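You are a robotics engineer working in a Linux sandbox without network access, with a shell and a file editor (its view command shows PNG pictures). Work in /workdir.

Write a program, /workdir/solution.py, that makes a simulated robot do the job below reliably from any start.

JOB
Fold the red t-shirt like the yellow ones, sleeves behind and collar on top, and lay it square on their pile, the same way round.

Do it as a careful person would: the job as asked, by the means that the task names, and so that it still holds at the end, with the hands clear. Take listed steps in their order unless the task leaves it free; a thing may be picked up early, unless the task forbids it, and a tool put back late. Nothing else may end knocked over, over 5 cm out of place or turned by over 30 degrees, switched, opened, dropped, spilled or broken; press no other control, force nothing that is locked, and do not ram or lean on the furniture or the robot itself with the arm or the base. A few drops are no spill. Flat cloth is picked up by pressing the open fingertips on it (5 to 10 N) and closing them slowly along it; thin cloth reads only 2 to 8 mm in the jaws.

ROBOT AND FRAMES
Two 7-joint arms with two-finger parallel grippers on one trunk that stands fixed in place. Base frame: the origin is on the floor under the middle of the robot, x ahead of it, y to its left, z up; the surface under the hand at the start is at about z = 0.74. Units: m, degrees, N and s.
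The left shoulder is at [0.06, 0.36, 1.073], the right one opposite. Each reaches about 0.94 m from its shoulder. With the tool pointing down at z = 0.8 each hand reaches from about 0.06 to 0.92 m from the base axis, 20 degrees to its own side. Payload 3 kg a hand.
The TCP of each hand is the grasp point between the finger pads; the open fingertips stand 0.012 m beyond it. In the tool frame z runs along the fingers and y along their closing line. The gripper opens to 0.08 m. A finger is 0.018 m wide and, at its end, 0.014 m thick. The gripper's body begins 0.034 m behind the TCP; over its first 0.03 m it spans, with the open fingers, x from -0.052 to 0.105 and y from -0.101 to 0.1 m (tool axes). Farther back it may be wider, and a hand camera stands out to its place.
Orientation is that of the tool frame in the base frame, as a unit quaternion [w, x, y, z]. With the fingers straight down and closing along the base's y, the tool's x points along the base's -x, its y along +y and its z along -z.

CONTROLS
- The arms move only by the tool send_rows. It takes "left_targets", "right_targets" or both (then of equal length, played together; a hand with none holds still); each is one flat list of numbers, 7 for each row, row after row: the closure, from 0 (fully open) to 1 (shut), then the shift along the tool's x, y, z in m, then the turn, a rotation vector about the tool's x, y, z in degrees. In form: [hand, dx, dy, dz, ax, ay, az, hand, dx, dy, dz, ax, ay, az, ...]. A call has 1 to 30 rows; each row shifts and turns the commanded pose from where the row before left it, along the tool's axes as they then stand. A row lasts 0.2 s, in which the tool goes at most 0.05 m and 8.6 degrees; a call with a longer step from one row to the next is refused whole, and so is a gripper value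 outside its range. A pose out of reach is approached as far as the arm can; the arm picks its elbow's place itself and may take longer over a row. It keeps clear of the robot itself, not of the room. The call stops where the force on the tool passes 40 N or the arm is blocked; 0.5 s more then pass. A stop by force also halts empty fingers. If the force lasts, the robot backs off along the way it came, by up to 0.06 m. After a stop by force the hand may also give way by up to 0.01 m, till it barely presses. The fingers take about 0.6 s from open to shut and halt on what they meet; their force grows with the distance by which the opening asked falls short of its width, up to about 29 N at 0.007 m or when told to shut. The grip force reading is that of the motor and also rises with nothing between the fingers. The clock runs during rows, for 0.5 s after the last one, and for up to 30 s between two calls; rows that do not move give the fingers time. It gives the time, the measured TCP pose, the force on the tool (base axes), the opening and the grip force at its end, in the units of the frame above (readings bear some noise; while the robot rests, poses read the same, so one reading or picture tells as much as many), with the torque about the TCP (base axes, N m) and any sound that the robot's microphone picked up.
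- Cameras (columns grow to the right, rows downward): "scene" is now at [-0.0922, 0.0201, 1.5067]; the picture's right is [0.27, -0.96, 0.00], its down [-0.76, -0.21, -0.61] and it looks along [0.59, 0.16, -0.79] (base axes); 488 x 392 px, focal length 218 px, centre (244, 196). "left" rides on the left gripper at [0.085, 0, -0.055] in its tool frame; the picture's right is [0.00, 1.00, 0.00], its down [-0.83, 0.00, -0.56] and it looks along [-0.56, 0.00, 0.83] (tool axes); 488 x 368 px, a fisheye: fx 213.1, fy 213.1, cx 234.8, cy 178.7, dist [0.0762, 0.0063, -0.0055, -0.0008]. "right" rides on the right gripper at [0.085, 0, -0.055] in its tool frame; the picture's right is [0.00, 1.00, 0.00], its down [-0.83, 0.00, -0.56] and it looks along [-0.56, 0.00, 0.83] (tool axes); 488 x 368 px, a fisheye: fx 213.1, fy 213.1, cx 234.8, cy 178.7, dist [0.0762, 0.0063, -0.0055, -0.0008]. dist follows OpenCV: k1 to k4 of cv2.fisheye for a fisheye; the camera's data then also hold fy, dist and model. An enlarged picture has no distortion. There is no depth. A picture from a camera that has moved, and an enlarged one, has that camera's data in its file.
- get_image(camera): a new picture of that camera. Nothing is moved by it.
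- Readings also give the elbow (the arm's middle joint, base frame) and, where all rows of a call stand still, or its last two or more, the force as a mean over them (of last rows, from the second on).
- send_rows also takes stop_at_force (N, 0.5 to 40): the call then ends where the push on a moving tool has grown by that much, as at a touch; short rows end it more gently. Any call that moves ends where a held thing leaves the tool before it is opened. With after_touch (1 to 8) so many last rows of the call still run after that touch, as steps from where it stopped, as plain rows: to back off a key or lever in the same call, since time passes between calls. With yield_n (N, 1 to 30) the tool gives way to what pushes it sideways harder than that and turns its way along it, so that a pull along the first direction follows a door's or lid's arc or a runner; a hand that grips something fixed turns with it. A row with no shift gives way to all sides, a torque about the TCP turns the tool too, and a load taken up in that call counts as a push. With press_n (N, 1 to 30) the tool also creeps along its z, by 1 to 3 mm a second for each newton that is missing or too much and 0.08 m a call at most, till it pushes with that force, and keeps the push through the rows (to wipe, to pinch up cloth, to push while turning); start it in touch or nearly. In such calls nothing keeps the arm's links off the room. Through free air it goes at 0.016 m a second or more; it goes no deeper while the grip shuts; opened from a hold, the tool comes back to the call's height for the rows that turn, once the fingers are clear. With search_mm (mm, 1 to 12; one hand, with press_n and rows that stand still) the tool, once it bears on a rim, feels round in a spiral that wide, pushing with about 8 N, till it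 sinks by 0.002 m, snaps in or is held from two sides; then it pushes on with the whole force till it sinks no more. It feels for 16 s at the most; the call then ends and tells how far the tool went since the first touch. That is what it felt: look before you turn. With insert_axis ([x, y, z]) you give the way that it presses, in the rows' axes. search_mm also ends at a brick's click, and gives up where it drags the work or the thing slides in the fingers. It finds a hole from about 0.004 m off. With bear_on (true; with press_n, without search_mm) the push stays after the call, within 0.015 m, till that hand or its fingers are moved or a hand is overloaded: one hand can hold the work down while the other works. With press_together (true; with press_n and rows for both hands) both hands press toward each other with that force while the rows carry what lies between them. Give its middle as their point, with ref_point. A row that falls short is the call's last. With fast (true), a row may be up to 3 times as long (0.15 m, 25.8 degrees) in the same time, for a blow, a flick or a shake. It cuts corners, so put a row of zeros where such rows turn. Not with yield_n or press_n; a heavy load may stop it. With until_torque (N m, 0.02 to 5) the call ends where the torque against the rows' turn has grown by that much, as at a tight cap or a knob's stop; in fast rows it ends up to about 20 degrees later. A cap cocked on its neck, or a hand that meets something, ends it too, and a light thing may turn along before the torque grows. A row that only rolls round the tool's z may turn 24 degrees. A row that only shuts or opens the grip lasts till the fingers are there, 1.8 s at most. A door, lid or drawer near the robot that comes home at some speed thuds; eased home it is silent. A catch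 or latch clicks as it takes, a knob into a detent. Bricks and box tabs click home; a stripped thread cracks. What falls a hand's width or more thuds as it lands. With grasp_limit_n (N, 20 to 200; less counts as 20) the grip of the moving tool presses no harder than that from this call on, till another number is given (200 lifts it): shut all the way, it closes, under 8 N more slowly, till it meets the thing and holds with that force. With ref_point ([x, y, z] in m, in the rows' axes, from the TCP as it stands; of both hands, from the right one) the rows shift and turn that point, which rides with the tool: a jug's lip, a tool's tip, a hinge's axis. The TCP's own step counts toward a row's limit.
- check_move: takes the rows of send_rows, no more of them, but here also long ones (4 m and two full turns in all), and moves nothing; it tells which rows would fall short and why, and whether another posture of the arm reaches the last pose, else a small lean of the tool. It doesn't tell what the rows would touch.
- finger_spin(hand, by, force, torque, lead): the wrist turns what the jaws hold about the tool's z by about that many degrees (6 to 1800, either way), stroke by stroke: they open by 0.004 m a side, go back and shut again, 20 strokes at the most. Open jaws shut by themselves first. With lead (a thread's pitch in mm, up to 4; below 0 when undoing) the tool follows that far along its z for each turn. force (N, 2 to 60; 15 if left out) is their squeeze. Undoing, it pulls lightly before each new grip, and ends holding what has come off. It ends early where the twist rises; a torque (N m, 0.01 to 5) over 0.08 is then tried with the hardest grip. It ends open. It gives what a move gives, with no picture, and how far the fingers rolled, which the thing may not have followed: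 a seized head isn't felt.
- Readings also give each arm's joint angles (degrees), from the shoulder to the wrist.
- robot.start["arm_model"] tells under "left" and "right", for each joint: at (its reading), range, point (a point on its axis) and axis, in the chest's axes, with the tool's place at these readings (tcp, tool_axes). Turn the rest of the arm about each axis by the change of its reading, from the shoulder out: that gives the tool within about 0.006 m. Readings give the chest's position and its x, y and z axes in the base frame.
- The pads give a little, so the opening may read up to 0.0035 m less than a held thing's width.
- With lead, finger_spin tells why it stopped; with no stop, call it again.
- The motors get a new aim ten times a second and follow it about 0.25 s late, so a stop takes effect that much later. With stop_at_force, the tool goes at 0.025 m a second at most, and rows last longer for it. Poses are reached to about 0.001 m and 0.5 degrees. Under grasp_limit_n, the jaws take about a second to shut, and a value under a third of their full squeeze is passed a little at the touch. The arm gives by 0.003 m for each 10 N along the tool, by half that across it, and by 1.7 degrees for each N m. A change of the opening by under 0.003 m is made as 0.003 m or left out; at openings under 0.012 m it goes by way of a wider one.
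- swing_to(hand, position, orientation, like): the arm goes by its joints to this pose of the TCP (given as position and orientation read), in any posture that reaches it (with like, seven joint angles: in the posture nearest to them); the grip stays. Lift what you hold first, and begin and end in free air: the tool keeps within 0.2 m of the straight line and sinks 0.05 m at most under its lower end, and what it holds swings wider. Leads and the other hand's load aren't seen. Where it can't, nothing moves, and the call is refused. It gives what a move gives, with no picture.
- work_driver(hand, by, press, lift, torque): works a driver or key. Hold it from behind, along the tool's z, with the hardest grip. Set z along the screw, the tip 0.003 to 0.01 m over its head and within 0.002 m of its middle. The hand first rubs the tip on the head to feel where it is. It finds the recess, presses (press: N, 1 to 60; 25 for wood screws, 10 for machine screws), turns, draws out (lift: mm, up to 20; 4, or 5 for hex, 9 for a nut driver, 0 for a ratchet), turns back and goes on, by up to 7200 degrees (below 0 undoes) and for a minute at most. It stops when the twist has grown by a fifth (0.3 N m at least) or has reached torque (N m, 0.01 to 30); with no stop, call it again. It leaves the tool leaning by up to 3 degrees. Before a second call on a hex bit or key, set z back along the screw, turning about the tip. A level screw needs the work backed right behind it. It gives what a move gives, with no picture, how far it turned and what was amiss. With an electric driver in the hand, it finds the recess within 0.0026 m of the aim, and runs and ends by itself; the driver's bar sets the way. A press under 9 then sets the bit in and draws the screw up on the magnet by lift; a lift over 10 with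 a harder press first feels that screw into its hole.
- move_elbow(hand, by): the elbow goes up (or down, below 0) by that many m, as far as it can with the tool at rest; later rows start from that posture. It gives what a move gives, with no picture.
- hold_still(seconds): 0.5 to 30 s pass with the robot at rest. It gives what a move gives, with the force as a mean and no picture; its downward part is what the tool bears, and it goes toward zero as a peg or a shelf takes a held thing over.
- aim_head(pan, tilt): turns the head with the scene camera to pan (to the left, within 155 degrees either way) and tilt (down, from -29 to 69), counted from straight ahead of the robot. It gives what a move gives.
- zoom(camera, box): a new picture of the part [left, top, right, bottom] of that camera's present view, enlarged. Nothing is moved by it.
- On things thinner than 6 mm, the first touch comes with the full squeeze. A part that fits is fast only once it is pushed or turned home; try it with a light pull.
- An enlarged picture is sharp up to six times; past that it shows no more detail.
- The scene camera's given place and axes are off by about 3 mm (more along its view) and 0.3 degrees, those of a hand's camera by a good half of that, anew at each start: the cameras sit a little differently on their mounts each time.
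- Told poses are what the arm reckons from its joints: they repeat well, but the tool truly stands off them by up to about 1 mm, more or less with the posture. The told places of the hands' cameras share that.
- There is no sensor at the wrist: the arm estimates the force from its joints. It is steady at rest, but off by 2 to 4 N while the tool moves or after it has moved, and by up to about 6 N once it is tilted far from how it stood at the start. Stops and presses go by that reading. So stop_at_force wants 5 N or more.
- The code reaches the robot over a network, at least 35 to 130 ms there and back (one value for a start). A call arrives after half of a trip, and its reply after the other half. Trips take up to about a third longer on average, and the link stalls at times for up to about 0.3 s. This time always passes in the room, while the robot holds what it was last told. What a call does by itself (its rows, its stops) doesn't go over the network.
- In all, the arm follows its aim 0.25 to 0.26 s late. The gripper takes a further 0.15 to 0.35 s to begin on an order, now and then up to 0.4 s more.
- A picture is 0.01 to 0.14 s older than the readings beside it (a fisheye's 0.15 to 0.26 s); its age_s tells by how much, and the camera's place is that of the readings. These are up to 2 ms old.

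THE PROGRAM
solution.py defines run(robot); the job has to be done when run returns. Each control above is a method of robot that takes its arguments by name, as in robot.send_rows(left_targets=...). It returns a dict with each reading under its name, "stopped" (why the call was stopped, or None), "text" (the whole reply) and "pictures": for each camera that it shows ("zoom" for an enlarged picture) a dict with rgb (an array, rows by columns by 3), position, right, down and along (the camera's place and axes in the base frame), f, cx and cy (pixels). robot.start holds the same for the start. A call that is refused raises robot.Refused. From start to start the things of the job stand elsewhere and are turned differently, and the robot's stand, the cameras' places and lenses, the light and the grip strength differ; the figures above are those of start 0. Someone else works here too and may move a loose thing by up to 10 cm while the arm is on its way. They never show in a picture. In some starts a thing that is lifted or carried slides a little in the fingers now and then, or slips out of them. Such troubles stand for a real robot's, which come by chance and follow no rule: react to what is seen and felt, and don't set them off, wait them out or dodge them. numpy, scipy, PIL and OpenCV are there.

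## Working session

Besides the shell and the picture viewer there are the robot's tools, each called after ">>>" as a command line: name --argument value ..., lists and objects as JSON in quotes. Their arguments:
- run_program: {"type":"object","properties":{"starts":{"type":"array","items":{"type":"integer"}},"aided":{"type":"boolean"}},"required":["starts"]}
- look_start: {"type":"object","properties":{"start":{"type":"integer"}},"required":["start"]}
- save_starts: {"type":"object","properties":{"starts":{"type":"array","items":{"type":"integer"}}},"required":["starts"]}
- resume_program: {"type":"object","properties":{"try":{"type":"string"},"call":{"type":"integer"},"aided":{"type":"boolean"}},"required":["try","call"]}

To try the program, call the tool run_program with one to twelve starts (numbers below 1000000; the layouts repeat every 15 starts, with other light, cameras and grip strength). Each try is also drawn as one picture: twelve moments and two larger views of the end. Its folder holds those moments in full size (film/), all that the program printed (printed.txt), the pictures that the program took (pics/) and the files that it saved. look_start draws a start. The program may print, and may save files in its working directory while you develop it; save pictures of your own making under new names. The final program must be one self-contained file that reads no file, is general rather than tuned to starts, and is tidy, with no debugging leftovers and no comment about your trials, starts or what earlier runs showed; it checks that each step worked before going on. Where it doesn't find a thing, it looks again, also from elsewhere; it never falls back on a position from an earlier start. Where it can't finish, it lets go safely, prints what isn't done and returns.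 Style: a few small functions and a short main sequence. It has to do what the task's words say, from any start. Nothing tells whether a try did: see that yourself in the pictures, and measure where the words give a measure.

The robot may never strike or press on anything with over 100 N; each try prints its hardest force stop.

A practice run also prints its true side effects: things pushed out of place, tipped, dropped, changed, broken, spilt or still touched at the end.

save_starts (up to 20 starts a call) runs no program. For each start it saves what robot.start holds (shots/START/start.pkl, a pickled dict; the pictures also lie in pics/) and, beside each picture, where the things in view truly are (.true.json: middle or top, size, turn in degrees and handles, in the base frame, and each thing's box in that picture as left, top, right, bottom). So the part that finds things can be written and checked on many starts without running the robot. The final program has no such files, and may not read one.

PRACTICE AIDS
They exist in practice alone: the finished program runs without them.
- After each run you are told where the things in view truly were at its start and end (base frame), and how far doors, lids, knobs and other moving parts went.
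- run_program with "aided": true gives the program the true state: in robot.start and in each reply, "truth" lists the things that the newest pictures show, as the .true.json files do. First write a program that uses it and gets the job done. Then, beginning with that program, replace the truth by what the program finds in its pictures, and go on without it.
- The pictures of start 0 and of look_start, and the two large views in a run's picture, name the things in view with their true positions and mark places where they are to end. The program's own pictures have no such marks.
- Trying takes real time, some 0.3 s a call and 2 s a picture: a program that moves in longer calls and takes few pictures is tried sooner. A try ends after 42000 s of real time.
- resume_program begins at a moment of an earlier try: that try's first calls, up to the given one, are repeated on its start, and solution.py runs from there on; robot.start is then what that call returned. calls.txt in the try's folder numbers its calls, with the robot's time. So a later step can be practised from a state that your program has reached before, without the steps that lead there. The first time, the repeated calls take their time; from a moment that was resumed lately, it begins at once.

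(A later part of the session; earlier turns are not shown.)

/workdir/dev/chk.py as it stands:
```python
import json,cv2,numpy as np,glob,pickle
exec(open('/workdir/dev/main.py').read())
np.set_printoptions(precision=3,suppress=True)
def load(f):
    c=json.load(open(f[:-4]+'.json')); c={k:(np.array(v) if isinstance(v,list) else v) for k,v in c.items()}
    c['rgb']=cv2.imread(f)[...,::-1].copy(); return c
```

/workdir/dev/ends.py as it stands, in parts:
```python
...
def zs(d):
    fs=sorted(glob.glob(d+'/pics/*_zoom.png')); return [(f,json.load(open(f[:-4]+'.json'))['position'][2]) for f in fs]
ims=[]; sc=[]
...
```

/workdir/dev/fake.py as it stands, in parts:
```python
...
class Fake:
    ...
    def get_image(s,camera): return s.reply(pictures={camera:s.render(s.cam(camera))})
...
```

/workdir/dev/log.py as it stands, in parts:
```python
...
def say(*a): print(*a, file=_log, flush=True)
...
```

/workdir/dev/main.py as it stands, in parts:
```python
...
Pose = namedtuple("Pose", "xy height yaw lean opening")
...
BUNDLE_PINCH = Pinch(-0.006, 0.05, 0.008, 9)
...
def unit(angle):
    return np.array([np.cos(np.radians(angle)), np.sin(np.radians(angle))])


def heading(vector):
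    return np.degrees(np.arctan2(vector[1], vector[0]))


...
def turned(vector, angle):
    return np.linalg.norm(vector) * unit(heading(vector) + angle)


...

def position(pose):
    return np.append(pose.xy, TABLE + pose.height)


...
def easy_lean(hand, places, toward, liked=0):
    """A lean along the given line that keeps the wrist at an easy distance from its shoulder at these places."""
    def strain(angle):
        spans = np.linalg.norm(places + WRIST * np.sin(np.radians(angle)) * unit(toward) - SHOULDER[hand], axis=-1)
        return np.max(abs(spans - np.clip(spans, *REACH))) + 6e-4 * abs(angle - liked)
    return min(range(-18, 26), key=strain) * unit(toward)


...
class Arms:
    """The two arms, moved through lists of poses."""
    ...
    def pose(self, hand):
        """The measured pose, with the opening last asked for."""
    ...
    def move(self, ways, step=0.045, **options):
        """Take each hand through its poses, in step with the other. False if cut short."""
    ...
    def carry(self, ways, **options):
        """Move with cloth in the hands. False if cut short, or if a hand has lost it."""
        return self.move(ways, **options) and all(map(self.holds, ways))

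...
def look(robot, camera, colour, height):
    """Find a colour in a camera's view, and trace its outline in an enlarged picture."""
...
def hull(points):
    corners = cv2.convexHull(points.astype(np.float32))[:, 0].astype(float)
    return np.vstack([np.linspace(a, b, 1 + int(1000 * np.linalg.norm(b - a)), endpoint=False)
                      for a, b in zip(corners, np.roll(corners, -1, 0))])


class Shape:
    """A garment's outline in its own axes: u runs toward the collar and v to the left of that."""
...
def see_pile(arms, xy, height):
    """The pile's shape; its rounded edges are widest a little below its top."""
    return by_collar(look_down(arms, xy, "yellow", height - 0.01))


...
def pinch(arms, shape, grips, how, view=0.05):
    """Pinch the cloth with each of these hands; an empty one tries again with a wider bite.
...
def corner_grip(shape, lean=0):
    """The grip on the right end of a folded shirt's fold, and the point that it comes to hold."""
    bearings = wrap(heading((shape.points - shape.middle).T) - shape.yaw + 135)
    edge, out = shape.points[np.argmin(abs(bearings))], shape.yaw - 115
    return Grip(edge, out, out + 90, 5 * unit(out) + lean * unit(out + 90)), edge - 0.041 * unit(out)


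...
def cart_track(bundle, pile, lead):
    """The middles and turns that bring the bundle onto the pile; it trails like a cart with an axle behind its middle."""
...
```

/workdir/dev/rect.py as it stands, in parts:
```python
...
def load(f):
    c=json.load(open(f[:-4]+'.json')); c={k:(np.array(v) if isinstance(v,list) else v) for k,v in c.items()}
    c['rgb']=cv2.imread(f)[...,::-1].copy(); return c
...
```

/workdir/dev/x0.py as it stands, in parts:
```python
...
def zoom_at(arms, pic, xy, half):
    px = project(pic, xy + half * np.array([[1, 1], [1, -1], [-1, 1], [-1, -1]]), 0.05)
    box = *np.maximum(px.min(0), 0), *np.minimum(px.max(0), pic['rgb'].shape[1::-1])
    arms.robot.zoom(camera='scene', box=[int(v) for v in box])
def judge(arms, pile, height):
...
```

```bash
cd /workdir; python3 dev/ends.py 018; python3 dev/tr.py 018 | grep -E "folded|end"; grep -h "Not done\|FAILED" runs/018*/printed.txt runs/018*/log.txt | grep -v "changed by as much" | cut -c1-300; grep -H "^seen\|^pinch (0.006, 0.044\|^pinch (-0" runs/018*/log.txt | cut -c6-200
```

```text
018_start61 edges fold/collar/right/left [ -8 -10   5  11] size [227. 195.] yaw 2.2
018_start65 edges fold/collar/right/left [ 2 -7  4 20] size [220. 204.] yaw 2.5
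018_start66 edges fold/collar/right/left [11  1 -2 12] size [219. 203.] yaw 0.8
018_start67 edges fold/collar/right/left [-1 -5  4  9] size [226. 194.] yaw 1.5
018_start68 edges fold/collar/right/left [-7 -9 -9  7] size [228. 204.] yaw 6.2
018_start69 edges fold/collar/right/left [ 4 -4  4  7] size [221. 192.] yaw -0.0
018_start71 edges fold/collar/right/left [ -3 -14  -9  -6] size [218. 192.] yaw 2.0
018_start72 edges fold/collar/right/left [-12 -12 -18  -3] size [229. 203.] yaw 3.8
018_start73 edges fold/collar/right/left [ 3 -7  0  9] size [219. 197.] yaw 1.2
018_start74 edges fold/collar/right/left [  2  -6 -16 -11] size [222. 195.] yaw -0.1
018_start75 edges fold/collar/right/left [ 5  1  2 11] size [225. 198.] yaw 0.0
018_start89 edges fold/collar/right/left [ -4  -5 -22 -10] size [228. 201.] yaw -1.1
018_start61 folded collarL/R [[99, 87], [94, -87]]      foldL/R [[-105, 93], [-89, -93]]     neck [72 11]    hem [88  8]    hem-neck [16 -3]    top 0.795 z0.754 open 0.26
018_start61 end    collarL/R [[89, 100], [92, -74]]     foldL/R [[-116, 93], [-105, -82]]    neck [95 10]    hem [78 13]    hem-neck [-17   3]  top 0.814 z0.793 open 0.26
018_start65 folded collarL/R [[99, 87], [98, -87]]      foldL/R [[-104, 92], [-93, -92]]     neck [101  19]  hem [89 -3]    hem-neck [-12 -22]  top 0.786 z0.755 open 0.27
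018_start65 end    collarL/R [[102, 93], [93, -87]]     foldL/R [[-108, 94], [-106, -86]]    neck [97 14]    hem [89 -1]    hem-neck [ -8 -15]  top 0.822 z0.795 open 0.27
018_start66 folded collarL/R [[96, 90], [97, -90]]      foldL/R [[-104, 94], [-89, -94]]     neck [67  9]    hem [86  4]    hem-neck [19 -5]    top 0.796 z0.754 open 0.26
018_start66 end    collarL/R [[100, 100], [91, -90]]    foldL/R [[-103, 96], [-105, -85]]    neck [103   9]  hem [88  9]    hem-neck [-15   0]  top 0.816 z0.793 open 0.28
018_start67 folded collarL/R [[93, 92], [94, -92]]      foldL/R [[-98, 93], [-89, -93]]      neck [109  11]  hem [89  3]    hem-neck [-20  -8]  top 0.776 z0.753 open 0.27
018_start67 end    collarL/R [[92, 98], [98, -81]]      foldL/R [[-110, 88], [-105, -85]]    neck [99  4]    hem [81 10]    hem-neck [-18   6]  top 0.817 z0.794 open 0.27
018_start68 folded collarL/R [[101, 89], [98, -89]]     foldL/R [[-100, 94], [-98, -94]]     neck [106  16]  hem [92  1]    hem-neck [-14 -15]  top 0.782 z0.753 open 0.27
018_start68 end    collarL/R [[83, 105], [92, -82]]     foldL/R [[-122, 79], [-105, -98]]    neck [90  9]    hem [82  7]    hem-neck [-8 -2]    top 0.817 z0.793 open 0.28
018_start69 folded collarL/R [[89, 94], [96, -94]]      foldL/R [[-90, 92], [-96, -92]]      neck [108   8]  hem [ 91 -10]  hem-neck [-17 -18]  top 0.784 z0.754 open 0.27
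018_start69 end    collarL/R [[99, 92], [87, -91]]      foldL/R [[-99, 97], [-109, -82]]     neck [97  3]    hem [86 -4]    hem-neck [-11  -7]  top 0.819 z0.794 open 0.27
018_start71 folded collarL/R [[98, 86], [93, -86]]      foldL/R [[-101, 92], [-90, -92]]     neck [65  7]    hem [86 10]    hem-neck [21  3]    top 0.795 z0.754 open 0.25
018_start71 end    collarL/R [[84, 84], [90, -91]]      foldL/R [[-118, 76], [-115, -92]]    neck [91 -7]    hem [73  1]    hem-neck [-18   8]  top 0.818 z0.794 open 0.26
018_start72 folded collarL/R [[96, 87], [94, -87]]      foldL/R [[-100, 88], [-89, -88]]     neck [67  2]    hem [86 15]    hem-neck [19 13]    top 0.791 z0.754 open 0.26
018_start72 end    collarL/R [[83, 82], [96, -88]]      foldL/R [[-120, 67], [-105, -104]]   neck [95 -6]    hem [74  5]    hem-neck [-21  11]  top 0.82 z0.795 open 0.27
018_start73 folded collarL/R [[101, 87], [99, -87]]     foldL/R [[-101, 89], [-98, -89]]     neck [51  1]    hem [92 -2]    hem-neck [41 -3]    top 0.809 z0.755 open 0.25
018_start73 end    collarL/R [[97, 98], [92, -88]]      foldL/R [[-106, 84], [-102, -83]]    neck [97  1]    hem [89  1]    hem-neck [-8  0]    top 0.82 z0.794 open 0.27
018_start74 folded collarL/R [[98, 88], [99, -88]]      foldL/R [[-104, 89], [-93, -89]]     neck [64 -1]    hem [90  5]    hem-neck [26  6]    top 0.791 z0.754 open 0.25
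018_start74 end    collarL/R [[100, 77], [86, -105]]    foldL/R [[-110, 74], [-110, -97]]    neck [ 94 -23]  hem [ 86 -14]  hem-neck [-8  9]    top 0.816 z0.794 open 0.27
018_start75 folded collarL/R [[96, 88], [92, -88]]      foldL/R [[-90, 91], [-98, -91]]      neck [105   9]  hem [87 -9]    hem-neck [-18 -18]  top 0.781 z0.754 open 0.26
018_start75 end    collarL/R [[95, 94], [95, -85]]      foldL/R [[-99, 91], [-109, -85]]     neck [102   1]  hem [86 -5]    hem-neck [-16  -6]  top 0.82 z0.794 open 0.27
018_start89 folded collarL/R [[91, 88], [105, -88]]     foldL/R [[-93, 89], [-103, -89]]     neck [105  -2]  hem [79 -5]    hem-neck [-26  -3]  top 0.782 z0.753 open 0.27
018_start89 end    collarL/R [[88, 78], [96, -103]]     foldL/R [[-98, 76], [-112, -98]]     neck [ 97 -16]  hem [ 76 -11]  hem-neck [-21   5]  top 0.822 z0.794 open 0.27
018_start61/log.txt:pinch (0.006, 0.044, 0.005, 9) {'left': (6.0, 18, [6.0, 4.0]), 'right': (6.3, 24, [4.0, -6.0])} 
018_start61/log.txt:seen mid=[ 0.6132 -0.1548] yaw=22.8 L=0.228 W=0.190 about 16 square False
018_start61/log.txt:pinch (-0.006, 0.05, 0.008, 9) {'right': (6.9, 25, [14.0, -6.0])} 
018_start61/log.txt:seen mid=[ 0.3944 -0.4042] yaw=18.2 L=0.227 W=0.191 about 16 square True
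018_start65/log.txt:pinch (0.006, 0.044, 0.005, 9) {'left': (6.5, 12, [5.0, 5.0]), 'right': (1.9, 29, [5.0, -5.0])} 
018_start65/log.txt:seen mid=[ 0.8006 -0.2395] yaw=13.4 L=0.215 W=0.194 about 10 square False
018_start65/log.txt:pinch (-0.006, 0.05, 0.008, 9) {'right': (6.8, 30, [-1.0, -5.0])} 
018_start65/log.txt:seen mid=[ 0.5625 -0.4651] yaw=12.5 L=0.222 W=0.199 about 10 square True
018_start66/log.txt:pinch (0.006, 0.044, 0.005, 9) {'left': (6.2, 16, [4.0, 6.0]), 'right': (4.3, 20, [6.0, -4.0])} 
018_start66/log.txt:seen mid=[ 0.6513 -0.1933] yaw=21.8 L=0.224 W=0.194 about 13 square False
018_start66/log.txt:pinch (-0.006, 0.05, 0.008, 9) {'right': (6.9, 16, [12.0, -6.0])} 
018_start66/log.txt:seen mid=[ 0.4064 -0.4286] yaw=12.8 L=0.222 W=0.202 about 13 square True
018_start67/log.txt:pinch (0.006, 0.044, 0.005, 9) {'left': (9.0, 4, [3.0, 7.0]), 'right': (9.0, 5, [7.0, -3.0])} 
018_start67/log.txt:seen mid=[ 0.607 -0.209] yaw=27.0 L=0.223 W=0.194 about 24 square False
018_start67/log.txt:pinch (-0.006, 0.05, 0.008, 9) {'right': (7.4, 29, [0.0, -5.0])} 
018_start67/log.txt:seen mid=[ 0.4349 -0.4861] yaw=25.4 L=0.224 W=0.193 about 24 square True
018_start68/log.txt:pinch (0.006, 0.044, 0.005, 9) {'left': (6.3, 15, [4.0, 6.0]), 'right': (3.2, 27, [6.0, -4.0])} 
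018_start68/log.txt:seen mid=[ 0.5668 -0.1851] yaw=28.7 L=0.217 W=0.188 about 26 square False
018_start68/log.txt:pinch (-0.006, 0.05, 0.008, 9) {'right': (6.5, 27, [1.0, -5.0])} 
018_start68/log.txt:seen mid=[ 0.4032 -0.4693] yaw=31.2 L=0.219 W=0.195 about 26 square True
018_start69/log.txt:pinch (0.006, 0.044, 0.005, 9) {'left': (5.0, 38, [5.0, 5.0]), 'right': (4.6, 38, [5.0, -5.0])} 
018_start69/log.txt:seen mid=[ 0.6184 -0.2054] yaw=27.6 L=0.222 W=0.187 about 25 square False
018_start69/log.txt:pinch (-0.006, 0.05, 0.008, 9) {'right': (6.3, 26, [0.0, -5.0])} 
018_start69/log.txt:seen mid=[ 0.4531 -0.4851] yaw=24.1 L=0.222 W=0.192 about 25 square True
018_start71/log.txt:pinch (0.006, 0.044, 0.005, 9) {'left': (5.3, 32, [6.0, 4.0]), 'right': (4.6, 19, [4.0, -6.0])} 
018_start71/log.txt:seen mid=[ 0.778  -0.4163] yaw=-26.7 L=0.219 W=0.188 about -31 square False
018_start71/log.txt:pinch (-0.006, 0.05, 0.008, 9) {'right': (7.0, 17, [12.0, -23.0])} 
018_start71/log.txt:seen mid=[ 0.4274 -0.4448] yaw=-29.0 L=0.221 W=0.188 about -31 square True
018_start72/log.txt:pinch (0.006, 0.044, 0.005, 9) {'left': (5.5, 22, [5.0, 5.0]), 'right': (3.8, 35, [5.0, -5.0])} 
018_start72/log.txt:seen mid=[ 0.667 -0.19 ] yaw=15.3 L=0.221 W=0.192 about 12 square False
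018_start72/log.txt:pinch (-0.006, 0.05, 0.008, 9) {'right': (8.4, 27, [4.0, -6.0])} 
018_start72/log.txt:seen mid=[ 0.4237 -0.4492] yaw=14.8 L=0.226 W=0.201 about 12 square True
018_start73/log.txt:pinch (0.006, 0.044, 0.005, 9) {'left': (6.5, 11, [5.0, 5.0]), 'right': (4.2, 6, [5.0, -5.0])} 
018_start73/log.txt:seen mid=[ 0.6899 -0.2327] yaw=16.9 L=0.223 W=0.186 about 13 square False
018_start73/log.txt:pinch (-0.006, 0.05, 0.008, 9) {'right': (7.6, 14, [-1.0, -5.0])} 
018_start73/log.txt:seen mid=[ 0.4606 -0.4819] yaw=13.2 L=0.221 W=0.197 about 13 square True
018_start74/log.txt:pinch (0.006, 0.044, 0.005, 9) {'left': (8.5, 7, [5.0, 5.0]), 'right': (8.1, 6, [5.0, -5.0])} 
018_start74/log.txt:seen mid=[ 0.8201 -0.236 ] yaw=27.1 L=0.212 W=0.188 about 24 square False
018_start74/log.txt:pinch (-0.006, 0.05, 0.008, 9) {'right': (6.6, 34, [0.0, -5.0])} 
018_start74/log.txt:seen mid=[ 0.558  -0.4507] yaw=-21.0 L=0.222 W=0.196 about -21 square True
018_start75/log.txt:pinch (0.006, 0.044, 0.005, 9) {'left': (6.2, 18, [4.0, 6.0]), 'right': (3.9, 13, [6.0, -4.0])} 
018_start75/log.txt:seen mid=[ 0.8113 -0.1511] yaw=25.9 L=0.220 W=0.190 about 22 square False
018_start75/log.txt:pinch (-0.006, 0.05, 0.008, 9) {'right': (7.0, 23, [0.0, -5.0])} 
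018_start75/log.txt:seen mid=[ 0.5604 -0.3645] yaw=-14.9 L=0.226 W=0.199 about -14 square True
018_start89/log.txt:pinch (0.006, 0.044, 0.005, 9) {'left': (6.0, 18, [5.0, 5.0]), 'right': (8.9, 5, [5.0, -5.0])} 
018_start89/log.txt:seen mid=[ 0.8253 -0.2449] yaw=26.7 L=0.222 W=0.192 about 24 square False
018_start89/log.txt:pinch (-0.006, 0.05, 0.008, 9) {'right': (8.9, 25, [0.0, -5.0])} 
018_start89/log.txt:seen mid=[ 0.5562 -0.4514] yaw=-22.1 L=0.229 W=0.203 about -21 square True
```

View /tmp/s.png

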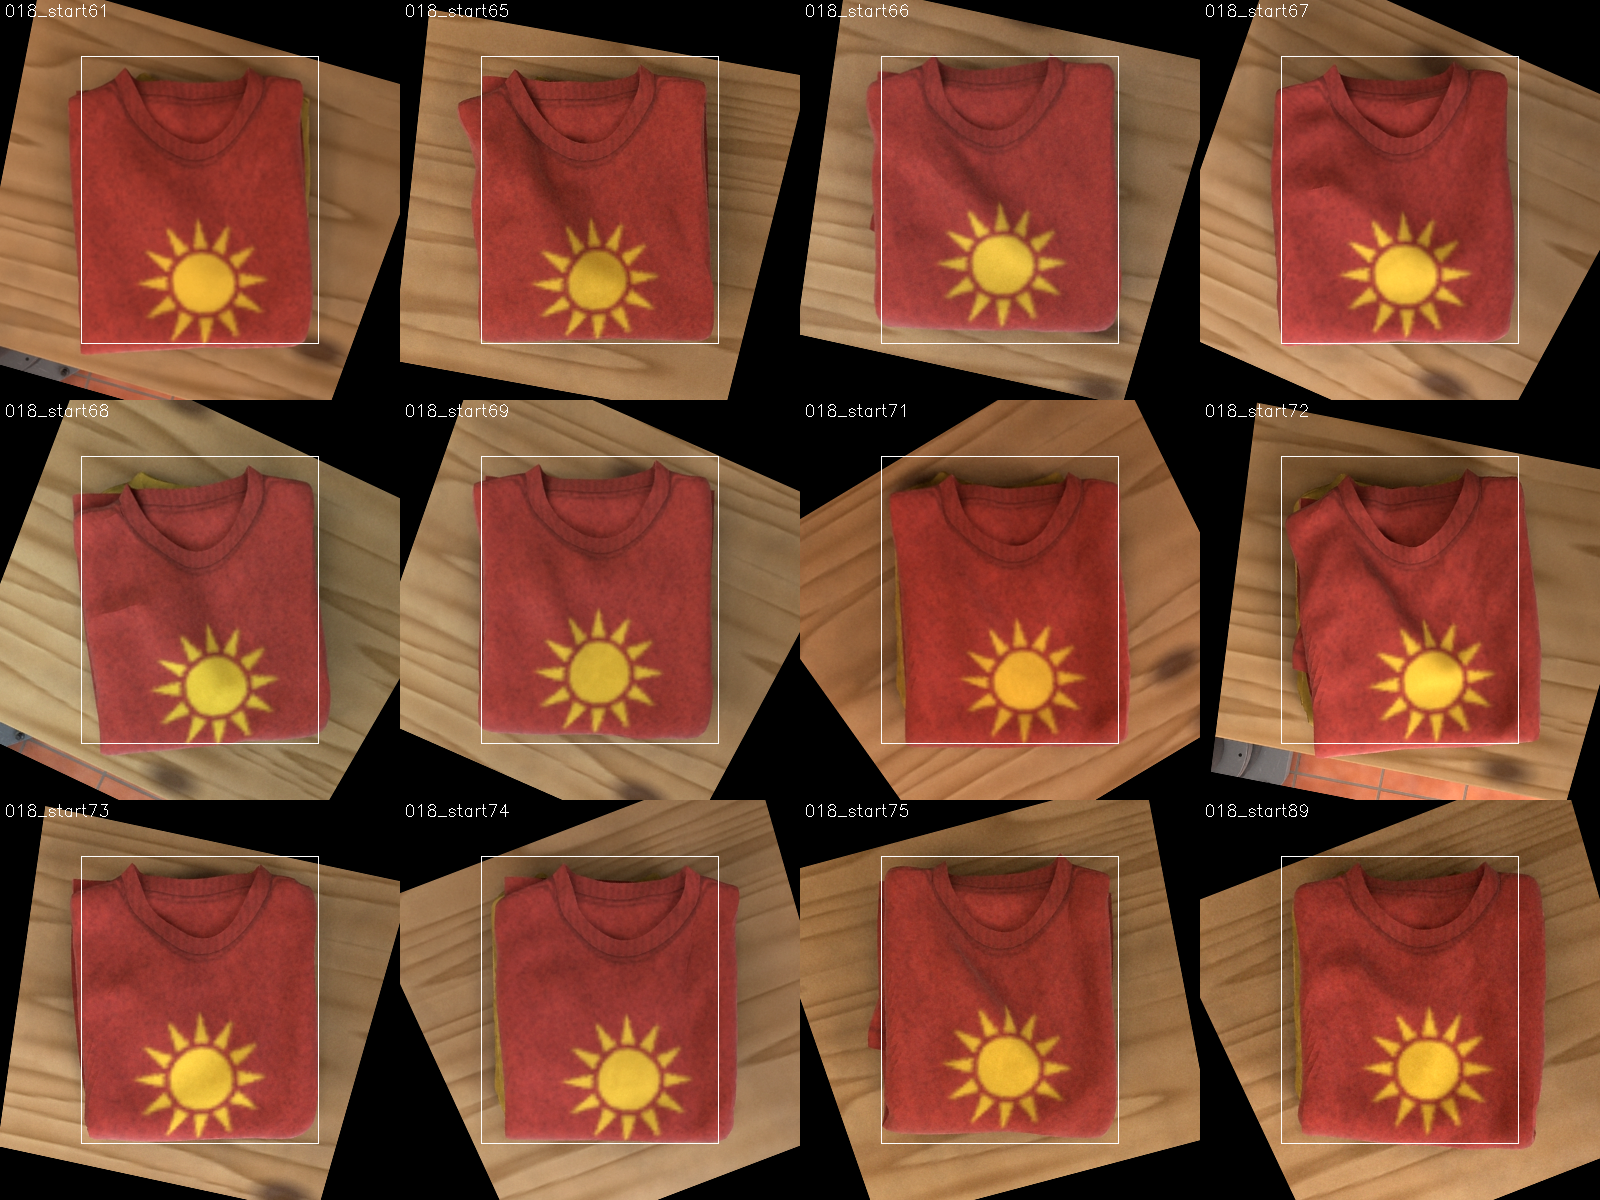

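```bash
cd /workdir && python3 dev/tr.py 014 | grep -E "folded" | cut -c1-20,90-; cat > /tmp/f.py <<'EOF'
import sys,glob,json,cv2,numpy as np
ims=[]
for d in sorted(glob.glob(f'/workdir/runs/{sys.argv[1]}*')):
    fs=sorted(glob.glob(d+'/pics/*_zoom.png')); Z=[(f,json.load(open(f[:-4]+'.json'))['position'][2]) for f in fs]
    k=[i for i,(f,z) in enumerate(Z) if z>1.4][-2]
    for f,z in Z[k:k+2]:
        im=cv2.imread(f); kk=min(330/im.shape[1],300/im.shape[0]); im=cv2.resize(im,None,fx=kk,fy=kk,interpolation=cv2.INTER_AREA); c=np.zeros((300,330,3),np.uint8); c[:im.shape[0],:im.shape[1]]=im; cv2.putText(c,d[-7:],(4,16),0,0.55,(255,255,255),1); ims.append(c)
cv2.imwrite('/tmp/u.png',np.vstack([np.hstack(ims[i:i+6]) for i in range(0,len(ims),6)]))
EOF
python3 /tmp/f.py 018
```

```text
014_start45 folded c    neck [104   0]  hem [81 -8]    hem-neck [-23  -8]  top 0.786 z0.755 open 0.27
014_start47 folded c    neck [110   3]  hem [89 -5]    hem-neck [-21  -8]  top 0.787 z0.755 open 0.26
014_start48 folded c    neck [118   3]  hem [63 -9]    hem-neck [-55 -12]  top 0.774 z0.752 open 0.29
014_start49 folded c    neck [108   6]  hem [74 -9]    hem-neck [-34 -15]  top 0.782 z0.755 open 0.27
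014_start50 folded c    neck [114   0]  hem [ 81 -11]  hem-neck [-33 -11]  top 0.779 z0.753 open 0.29
014_start52 folded c    neck [111   4]  hem [ 79 -14]  hem-neck [-32 -18]  top 0.777 z0.754 open 0.28
014_start54 folded c    neck [107  -7]  hem [78 -3]    hem-neck [-29   4]  top 0.784 z0.755 open 0.27
014_start55 folded c    neck [107   3]  hem [ 66 -10]  hem-neck [-41 -13]  top 0.777 z0.754 open 0.28
014_start56 folded c    neck [104   2]  hem [80 -1]    hem-neck [-24  -3]  top 0.78 z0.754 open 0.28
014_start57 folded c    neck [109   3]  hem [71  1]    hem-neck [-38  -2]  top 0.78 z0.755 open 0.28
014_start59 folded c    neck [110  -2]  hem [ 71 -14]  hem-neck [-39 -12]  top 0.777 z0.753 open 0.28
014_start60 folded c    neck [104  -1]  hem [ 76 -13]  hem-neck [-28 -12]  top 0.786 z0.754 open 0.27
```

View /tmp/u.png

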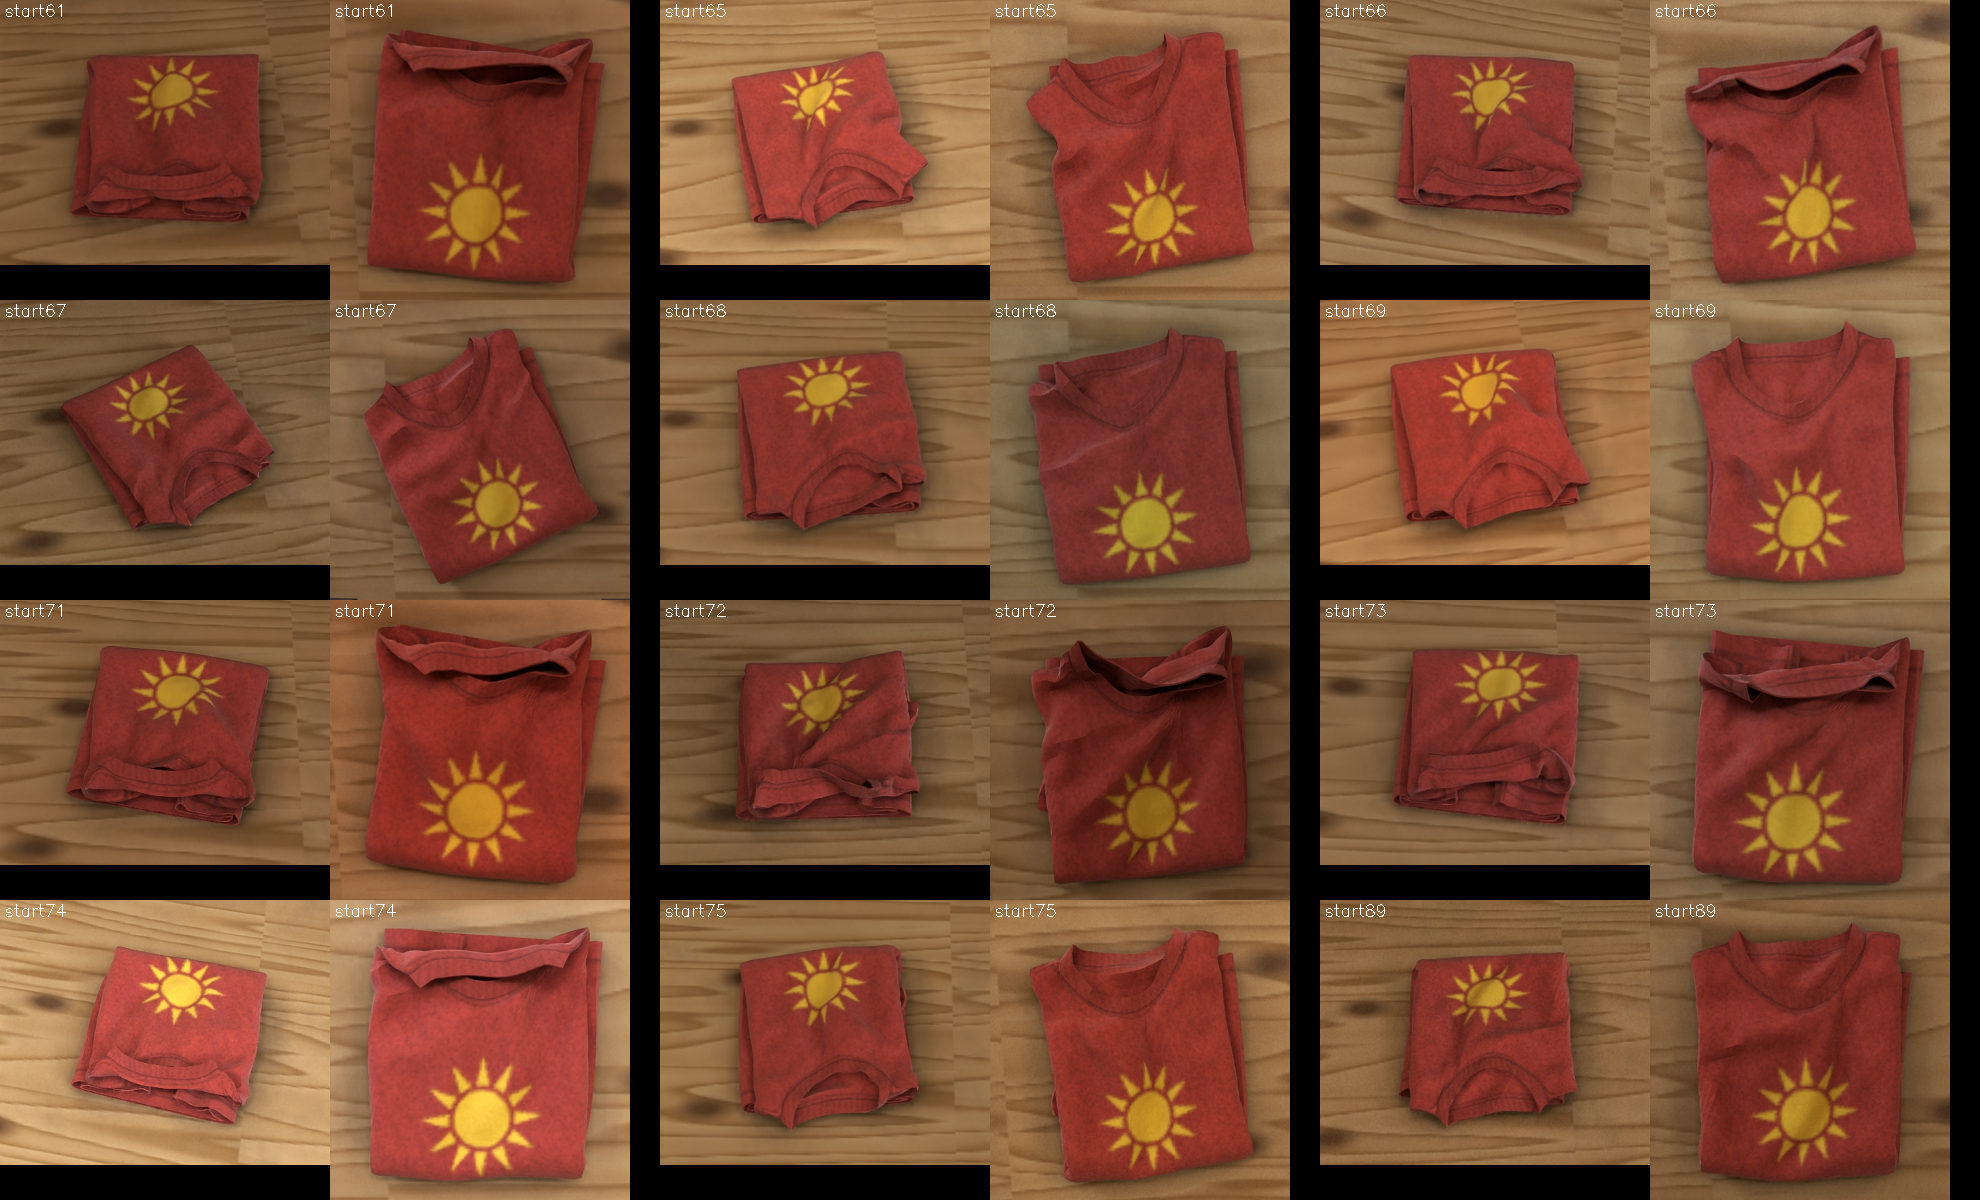

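```bash
cd /workdir && python3 dev/ends.py 014 018 > /tmp/e.txt; cat > /tmp/r.py <<'EOF'
import re,numpy as np,ast
def u2(d): return np.array([np.cos(np.radians(d)),np.sin(np.radians(d))])
R=[]
for l in open('/tmp/e.txt'):
    d=l.split()[0]; e=np.array(re.search(r'left \[(.*?)\]',l)[1].split(),float); yaw=float(l.split()[-1])
    L=open(f'/workdir/runs/{d}/log.txt').read().splitlines()
    t=[x for x in L if x.startswith('towed')][-1]; m=re.findall(r'mid=\[(.*?)\] yaw=(\S+) L=(\S+) W=(\S+)',t)
    p=[x for x in L if x.startswith('pinch (-0')][-1]; w,g,ln=ast.literal_eval(p[p.index('{'):])['right']
    y=max([ast.literal_eval(x[x.index('{'):]) for x in L if x.startswith('true end folded')],key=lambda y:y['centre'][2]); M=np.array([u2(y['yaw']+90),u2(y['yaw']+180)])
    pe=1000*M@(np.array(m[1][0].split(),float)-y['centre'][:2])
    i=L.index(p); sh=[x for x in L[:i] if x.startswith('shift')][-1]
    ws=[re.search(r'w=(\S+)',x)[1] for x in L[i+1:i+2]]
    R.append((int(d[9:])%15,d,(e[0]+e[1])/2,(e[2]+e[3])/2,yaw,float(m[1][1])-float(m[0][1]),w,ws,np.round(np.linalg.norm(ln)),pe.round(),sh,e))
for r in sorted(R,key=lambda r:r[:2]): print(f"{r[0]:2d} {r[1]} cu {r[2]:5.1f} cv {r[3]:5.1f} yaw {r[4]:4.1f} turn {r[5]:5.1f} bite {r[6]} {r[7]} lean {r[8]} pile err {r[9]} {r[10]} {r[11]}")
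EOF
python3 /tmp/r.py
```

```text
 0 014_start45 cu   2.5 cv  -7.5 yaw -1.2 turn -36.8 bite 6.7 ['6.7'] lean 5.0 pile err [-4.  1.] shift [ 0.002 -0.002] [ 6. -1. -8. -7.]
 0 014_start60 cu  12.0 cv   0.5 yaw -4.8 turn -38.2 bite 7.0 ['7.0'] lean 5.0 pile err [-0.  1.] shift [ 0.    -0.001] [ 9. 15. -4.  5.]
 0 018_start75 cu   3.0 cv   6.5 yaw  0.0 turn -40.1 bite 7.0 ['7.0'] lean 5.0 pile err [-2.  3.] shift [ 0.    -0.003] [ 5.  1.  2. 11.]
 1 018_start61 cu  -9.0 cv   8.0 yaw  2.2 turn  -7.0 bite 6.9 ['6.9'] lean 15.0 pile err [-3.  0.] shift [0.003 0.   ] [ -8. -10.   5.  11.]
 2 014_start47 cu  -1.5 cv  -3.0 yaw  1.9 turn  -6.9 bite 5.4 ['5.4'] lean 5.0 pile err [0. 3.] shift [ 0.002 -0.003] [ 0. -3. -7.  1.]
 3 014_start48 cu   3.0 cv  -6.0 yaw -2.4 turn  -4.4 bite 5.7 ['5.7'] lean 5.0 pile err [0. 1.] shift [ 0.001 -0.002] [ -1.   7. -10.  -2.]
 4 014_start49 cu  -2.0 cv  -1.5 yaw  0.0 turn  -0.5 bite 7.2 ['6.8'] lean 5.0 pile err [-1.  3.] shift [0.004 0.   ] [ 1. -5. -2. -1.]
 5 014_start50 cu  -3.5 cv  -5.0 yaw -0.2 turn -11.4 bite 5.6 ['5.6'] lean 5.0 pile err [-3. -3.] shift [ 0.003 -0.002] [ -4.  -3. -11.   1.]
 5 018_start65 cu  -2.5 cv  12.0 yaw  2.5 turn  -3.5 bite 6.8 ['6.6'] lean 5.0 pile err [-5.  3.] shift [-0.001 -0.002] [ 2. -7.  4. 20.]
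 6 018_start66 cu   6.0 cv   5.0 yaw  0.8 turn  -9.0 bite 6.9 ['6.6'] lean 13.0 pile err [ 3. -1.] shift [-0.001  0.   ] [11.  1. -2. 12.]
 7 014_start52 cu  -3.5 cv   1.5 yaw  1.9 turn  -4.1 bite 6.8 ['6.4'] lean 5.0 pile err [-2.  3.] shift [ 0.004 -0.002] [-4. -3. -3.  6.]
 7 018_start67 cu  -3.0 cv   6.5 yaw  1.5 turn  -2.8 bite 7.4 ['7.4'] lean 5.0 pile err [-3.  4.] shift [-0.001 -0.001] [-1. -5.  4.  9.]
 8 018_start68 cu  -8.0 cv  -1.0 yaw  6.2 turn  -3.2 bite 6.5 ['6.5'] lean 5.0 pile err [-0. -1.] shift [ 0.    -0.003] [-7. -9. -9.  7.]
 9 014_start54 cu  -9.5 cv -10.0 yaw  5.0 turn  -4.2 bite 7.1 ['6.8'] lean 5.0 pile err [-3. -0.] shift [0.002 0.002] [ -9. -10. -18.  -2.]
 9 018_start69 cu   0.0 cv   5.5 yaw -0.0 turn  -3.0 bite 6.3 ['6.3'] lean 5.0 pile err [-1.  2.] shift [ 0.003 -0.002] [ 4. -4.  4.  7.]
10 014_start55 cu  -1.5 cv   0.5 yaw -2.5 turn  -3.7 bite 5.6 ['5.2'] lean 26.0 pile err [-1.  2.] shift [ 0.003 -0.004] [-4.  1. -4.  5.]
11 014_start56 cu   2.5 cv  -6.5 yaw -5.8 turn  -3.9 bite 7.9 ['7.7'] lean 25.0 pile err [2. 1.] shift [-0.002 -0.001] [  0.   5. -11.  -2.]
11 018_start71 cu  -8.5 cv  -7.5 yaw  2.0 turn  -4.2 bite 7.0 ['7.0'] lean 26.0 pile err [0. 0.] shift [-0.003  0.   ] [ -3. -14.  -9.  -6.]
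12 014_start57 cu  -8.5 cv -10.0 yaw  0.1 turn  -6.0 bite 6.5 ['6.5'] lean 8.0 pile err [-3. -1.] shift [ 0.005 -0.002] [ -9.  -8. -11.  -9.]
12 018_start72 cu -12.0 cv -10.5 yaw  3.8 turn  -3.8 bite 8.4 ['8.4'] lean 7.0 pile err [-1. -0.] shift [-0.001  0.   ] [-12. -12. -18.  -3.]
13 018_start73 cu  -2.0 cv   4.5 yaw  1.2 turn  -4.3 bite 7.6 ['7.2'] lean 5.0 pile err [-1.  2.] shift [ 0.002 -0.004] [ 3. -7.  0.  9.]
14 014_start59 cu  -0.5 cv -19.0 yaw -3.1 turn -46.8 bite 6.2 ['6.0'] lean 5.0 pile err [-3.  2.] shift [ 0.001 -0.001] [ -5.   4. -23. -15.]
14 018_start74 cu  -2.0 cv -13.5 yaw -0.1 turn -47.6 bite 6.6 ['6.5'] lean 5.0 pile err [-2.  2.] shift [0.003 0.001] [  2.  -6. -16. -11.]
14 018_start89 cu  -4.5 cv -16.0 yaw -1.1 turn -47.2 bite 8.9 ['8.4'] lean 5.0 pile err [-1.  1.] shift [0.003 0.   ] [ -4.  -5. -22. -10.]
```

```bash
cd /workdir && cat dev/mk.sh dev/x0.py dev/x3.py; tail -25 runs/018_start89/calls.txt | cut -c1-150; tail -22 runs/018_start89/log.txt | cut -c1-330
```

```text
#!/bin/bash
# mk.sh xfile 'dict(...)'
cd /workdir; (cat dev/main.py dev/log.py dev/x0.py dev/$1.py; echo "VAR = $2") > solution.py; python3 -m py_compile solution.py; date

# ---- experiment harness
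def peek(arms, tag, zoom=True):
    r = arms.robot.get_image(camera='scene')
    t = r.get('truth') or []
    ys = sorted([x for x in t if 'yellow' in x['name']], key=lambda x: -x['centre'][2])
    red = [x for x in t if 'red' in x['name']]
    say('PEEK', tag, 'tcp', np.round(arms.readings['right_position'], 3), 'Y', [(y['centre'], y['yaw'] + 90) for y in ys], 'R', [(x['centre'], x['top_z']) for x in red])
    if zoom: zoom_at(arms, r['pictures']['scene'], arms.focus, 0.2)
def zoom_at(arms, pic, xy, half):
    px = project(pic, xy + half * np.array([[1, 1], [1, -1], [-1, 1], [-1, -1]]), 0.05)
    box = *np.maximum(px.min(0), 0), *np.minimum(px.max(0), pic['rgb'].shape[1::-1])
    arms.robot.zoom(camera='scene', box=[int(v) for v in box])
def judge(arms, pile, height):
    pts = look_down(arms, pile.middle, 'red', height + 0.008)
    t = arms.robot.get_image(camera='right')['truth']
    ys = sorted([x for x in t if 'yellow' in x['name']], key=lambda x: -x['centre'][2]); red = [x for x in t if 'red' in x['name']][0]
    for y in ys[:1]:
        M = np.array([unit(y['yaw'] + 90), unit(y['yaw'] + 180)]).T
        f = lambda p: np.round(1000 * np.c_[(np.array(p).reshape(-1, 3)[:, :2] - y['centre'][:2]) @ M, np.array(p).reshape(-1, 3)[:, 2] - 0.782]).astype(int).tolist()
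        say('JUDGE centre', f(red['centre']), 'corners', f(red['corners']), 'neck', f(red['neck']), 'own', f(red['own_corners']), 'top', red['top_z'], {k: v for k, v in red.items() if k not in ('centre', 'corners', 'neck', 'own_corners', 'top_z', 'name')})
        q = 1000 * (pts - y['centre'][:2]) @ M
        say('EXTENT u', q[:, 0].min().round(), q[:, 0].max().round(), 'v', q[:, 1].min().round(), q[:, 1].max().round(), '(pile +-114, +-94)', 'yellow moved', np.round(1000 * (np.array(y['centre'][:2]) - pile.middle)), 'red yaw', round(Shape(hull(pts), pile.yaw).yaw - y['yaw'] - 90, 1))
def tow(arms, bundle, pile, height):
    there, landing = corner_grip(pile)
    lean = easy_lean("right", np.array([landing, landing + 0.045 * unit(there.out)]), there.yaw) @ unit(there.yaw)
    grip, held = corner_grip(bundle, lean)
    holds = pinch(arms, bundle, {"right": grip}, BUNDLE_PINCH, view=0.12)
    start, lever = arms.pose("right"), holds["right"] - bundle.middle
    way, track, left = [], cart_track(bundle, pile, heading(lever)), []
    for share, (middle, turn) in zip(np.linspace(0, 1, len(track)), track):
        xy = middle + turned(lever, turn) + (1 - share) * (start.xy - holds["right"])
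        left.append(np.linalg.norm(track[-1][0] - middle))
        over_pile = np.interp(left[-1], *OPT['profile'])
        rise = min(0.012 + 0.7 * np.linalg.norm(xy - start.xy), height + over_pile)
        tilt = (1 - share) * start.lean + share * lean * unit(grip.yaw)
        way.append(Pose(xy, start.height + rise, start.yaw + turn, turned(tilt, turn), 0))
    cuts = [0] + [int(np.argmin(abs(np.array(left) - d))) + 1 for d in OPT.get('peeks', [])] + [len(way)]
    for a, b in zip(cuts, cuts[1:]):
        arms.move({"right": way[a:b]}, step=OPT.get('step', 0.025)); peek(arms, round(left[b - 1], 3))
    let_go(arms, {"right": there.out}, 0.03, 0.045)
def run(robot):
    arms = Arms(robot); height = 0.04
    bundle = Shape(hull(find(arms, 'red', 0.008)), 13)
    pile = see_pile(arms, np.array([0.458, -0.485]), height); arms.focus = pile.middle + [0.03, 0.03]
    OPT.update(bearing=-135, out=-115, over=0.0); OPT.update(VAR); say('VAR', VAR)
    there, landing = corner_grip(pile); grip, held = corner_grip(bundle, 0)
    holds = pinch(arms, bundle, {"right": grip}, BUNDLE_PINCH, view=0.12)
    start, lever = arms.pose("right"), holds["right"] - bundle.middle
    turn = pile.yaw - bundle.yaw; end = pile.middle + turned(lever, turn); d = unit(heading(lever) + turn); top = VAR['top']
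    L = 0.25
    up = [start._replace(xy=start.xy - VAR['back'] * (1 - np.cos(t)) * unit(heading(lever)), height=start.height + (top - start.height) * np.sin(t)) for t in np.linspace(0, np.pi / 2, 7)[1:]]
    arms.move({'right': up}, step=0.035); arms.focus = up[-1].xy; peek(arms, 'hung')
    over = Pose(end - VAR['run'] * d, top, start.yaw + turn, turned(start.lean, turn), 0)
    mid = Pose((over.xy + up[-1].xy) / 2, top, start.yaw + 80, turned(start.lean, 80), 0)
    arms.move({'right': [mid, over]}, step=0.035); arms.focus = pile.middle + [0.05, 0.05]; peek(arms, 'over')
    way = [over._replace(xy=end - left * d, height=start.height + height + np.interp(left, [0, 0.03, 0.09, 0.18, VAR['run']], [0.01, 0.06, 0.125, 0.2, top - start.height - height])) for left in (0.18, 0.13, 0.09, 0.06, 0.03, 0)]
    arms.move({'right': way[:2]}, step=0.025); peek(arms, 'half')
    arms.move({'right': way[2:]}, step=0.025); peek(arms, 'down')
    let_go(arms, {"right": there.out}, 0.03, 0.045)
    judge(arms, pile, height); arms.move({'right': [arms.pose('right')._replace(xy=pile.middle + [0.15, 0.1])]}); peek(arms, 'end')
63 114.5 s send_rows
64 121.1 s send_rows
65 123.8 s send_rows
66 124.8 s send_rows
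67 126.8 s send_rows
68 126.9 s get_image
69 127.1 s zoom
70 127.2 s get_image
71 129.2 s send_rows
72 129.3 s get_image
73 129.5 s zoom
74 132.0 s send_rows
75 132.1 s get_image
76 133.2 s send_rows
77 137.2 s send_rows
78 137.3 s zoom
79 142.4 s send_rows
80 149.3 s send_rows
81 151.4 s send_rows
82 151.6 s get_image
83 151.7 s zoom
84 151.9 s get_image
85 152.9 s send_rows
86 154.6 s send_rows
87 154.7 s zoom
  [126.8 3157s n=6 ] R [ 0.791 -0.245  0.993] w=79.9 g=0 Fz=2.2 q=[9, 39, -1, 72, 0, 68, 8] 
seen mid=[ 0.8253 -0.2449] yaw=26.7 L=0.222 W=0.192 about 24 square False
true staged small red  {'centre': [0.82, -0.247, 0.753], 'corners': [[0.7, -0.204, 0.749], [0.78, -0.368, 0.752], [0.954, -0.27, 0.761], [0.867, -0.121, 0.761]], 'top_z': 0.781, 'own_corners': [[0.889, -0.193, 0.756], [0.899, -0.23, 0.749], [0.82, -0.183, 0.757], [0.86, -0.241, 0.745]], 'lies_open': 0.27, 'neck': [0.916, -0.196,
true staged folded yel {'centre': [0.565, -0.439, 0.771], 'yaw': -111.0}
true staged folded yel {'centre': [0.574, -0.435, 0.75], 'yaw': -114.0}
  [129.2 3168s n=6 ] R [ 0.614 -0.438  1.01 ] w=79.9 g=0 Fz=1.9 q=[-1, 20, -5, 97, -1, 86, -7] 
  [132.0 3195s n=9 ] R [ 0.784 -0.349  0.792] w=49.9 g=0 Fz=0.4 q=[0, 52, 0, 80, 6, 47, -6] 
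shift [0.003 0.   ]
  [133.2 3235s n=2 ] R [ 0.787 -0.348  0.766] w=49.9 g=0 Fz=0.5 q=[0, 55, 0, 78, 6, 45, -6] 
  [137.2 3502s n=15 press] R [ 0.789 -0.327  0.759] w=8.9 g=25 Fz=9.5 q=[1, 56, 0, 78, 6, 44, -4] 
pinch (-0.006, 0.05, 0.008, 9) {'right': (8.9, 25, [0.0, -5.0])} 
  [142.4 3752s n=22 ] R [ 0.476 -0.463  0.809] w=8.4 g=24 Fz=1.7 q=[0, 13, -12, 150, 8, 16, 25] 
  [149.3 3988s n=7 ] R [ 0.444 -0.495  0.844] w=30.2 g=0 Fz=1.4 q=[-1, 4, -17, 154, 2, 20, 24] 
towed (array([ 0.5639, -0.4379]), np.float64(-47.23679690677929)) from mid=[ 0.8253 -0.2449] yaw=26.7 L=0.222 W=0.192 to mid=[ 0.5639 -0.4379] yaw=-20.5 L=0.224 W=0.185
  [151.4 4003s n=7 ] R [ 0.614 -0.436  1.028] w=79.9 g=0 Fz=0.9 q=[1, 20, -9, 95, 0, 89, -8] 
on pile mid=[ 0.5562 -0.4514] yaw=-22.1 L=0.229 W=0.203
true end small red  {'centre': [0.549, -0.449, 0.794], 'corners': [[0.425, -0.49, 0.799], [0.618, -0.57, 0.794], [0.675, -0.398, 0.801], [0.501, -0.333, 0.789]], 'top_z': 0.822, 'own_corners': [[0.646, -0.456, 0.791], [0.618, -0.496, 0.792], [0.595, -0.41, 0.802], [0.587, -0.471, 0.786]], 'lies_open': 0.27, 'neck': [0.65, -0.489
true end folded yel {'centre': [0.565, -0.439, 0.771], 'yaw': -111.0}
true end folded yel {'centre': [0.574, -0.435, 0.75], 'yaw': -114.0}
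seen mid=[ 0.5562 -0.4514] yaw=-22.1 L=0.229 W=0.203 about -21 square True
  [152.9 4010s n=2 ] L [0.62 0.32 1.01] w=19.7 g=0 Fz=0.2 q=[-18, 6, 23, 120, -3, 53, 6] 
  [154.6 4014s n=5 ] R [ 0.62  -0.321  1.01 ] w=79.9 g=0 Fz=2.0 q=[9, 6, -5, 120, 0, 53, 3] 
```

```bash
cd /workdir && cat > dev/x4.py <<'EOF'
def spy(arms, tag, pile, zoom=False):
    r = arms.robot.get_image(camera='right'); t = r['truth']
    red = [x for x in t if 'red' in x['name']][0]; M = np.array([pile.along, pile.across]).T
    f = lambda p: np.round(1000 * np.c_[(np.array(p).reshape(-1, 3)[:, :2] - pile.middle) @ M, np.array(p).reshape(-1, 3)[:, 2] - 0.74]).astype(int).tolist()
    c = sorted(f(red['corners']), key=lambda p: np.arctan2(p[1], p[0]))
    say('SPY', tag, 'tcp', f(arms.readings['right_position']), 'centre', f(red['centre']), 'corners', c, 'neck', f(red['neck']))
    if zoom: zoom_at(arms, arms.robot.get_image(camera='scene')['pictures']['scene'], pile.middle, 0.17)
def tow(arms, bundle, pile, height):
    there, landing = corner_grip(pile)
    lean = easy_lean("right", np.array([landing, landing + 0.045 * unit(there.out)]), there.yaw) @ unit(there.yaw)
    grip = corner_grip(bundle, lean)[0]
    spy(arms, 'before', bundle)
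    holds = pinch(arms, bundle, {"right": grip}, BUNDLE_PINCH, view=0.12)
    spy(arms, 'pinched', bundle, True)
    start, lever = arms.pose("right"), holds["right"] - bundle.middle
    way, track = [], cart_track(bundle, pile, heading(lever))
    for share, (middle, turn) in zip(np.linspace(0, 1, len(track)), track):
        xy = middle + turned(lever, turn) + (1 - share) * (start.xy - holds["right"])
        over_pile = np.interp(np.linalg.norm(track[-1][0] - middle), [0, 0.03, 0.08], [0.029, 0.069, 0.109])
        gone = np.linalg.norm(xy - start.xy)
        level = min(start.height + min(0.02 + gone, 0.045 + 0.45 * gone), height + over_pile)
        tilt = (1 - share) * start.lean + share * lean * unit(grip.yaw)
        way.append(Pose(xy, level, start.yaw + turn, turned(tilt, turn), 0))
    arms.carry({"right": way}, step=0.03); spy(arms, 'towed', pile, True)
    here = arms.pose('right')._replace(opening=0.03)
    arms.move({'right': [here, here]}); spy(arms, 'opened', pile, True)
    for k in (0.5, 1):
        arms.move({'right': [here._replace(xy=here.xy + (k - d) * 0.045 * unit(there.out)) for d in (0.25, 0)]}); spy(arms, f'stroke {k}', pile, True)
    arms.move({'right': [arms.pose('right')._replace(height=here.height + 0.035)]}); spy(arms, 'risen', pile, True)
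def run(robot):
    arms = Arms(robot); height = 0.04; globals().update(VAR); say('VAR', VAR)
    bundle = Shape(hull(look(robot, 'right', 'red', 0.012)), 24)
    pile = see_pile(arms, np.array([0.564, -0.438]), height)
    tow(arms, bundle, pile, height)
    judge(arms, pile, height)
EOF
dev/mk.sh x4 'dict()'
```

```text
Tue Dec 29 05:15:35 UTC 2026
```

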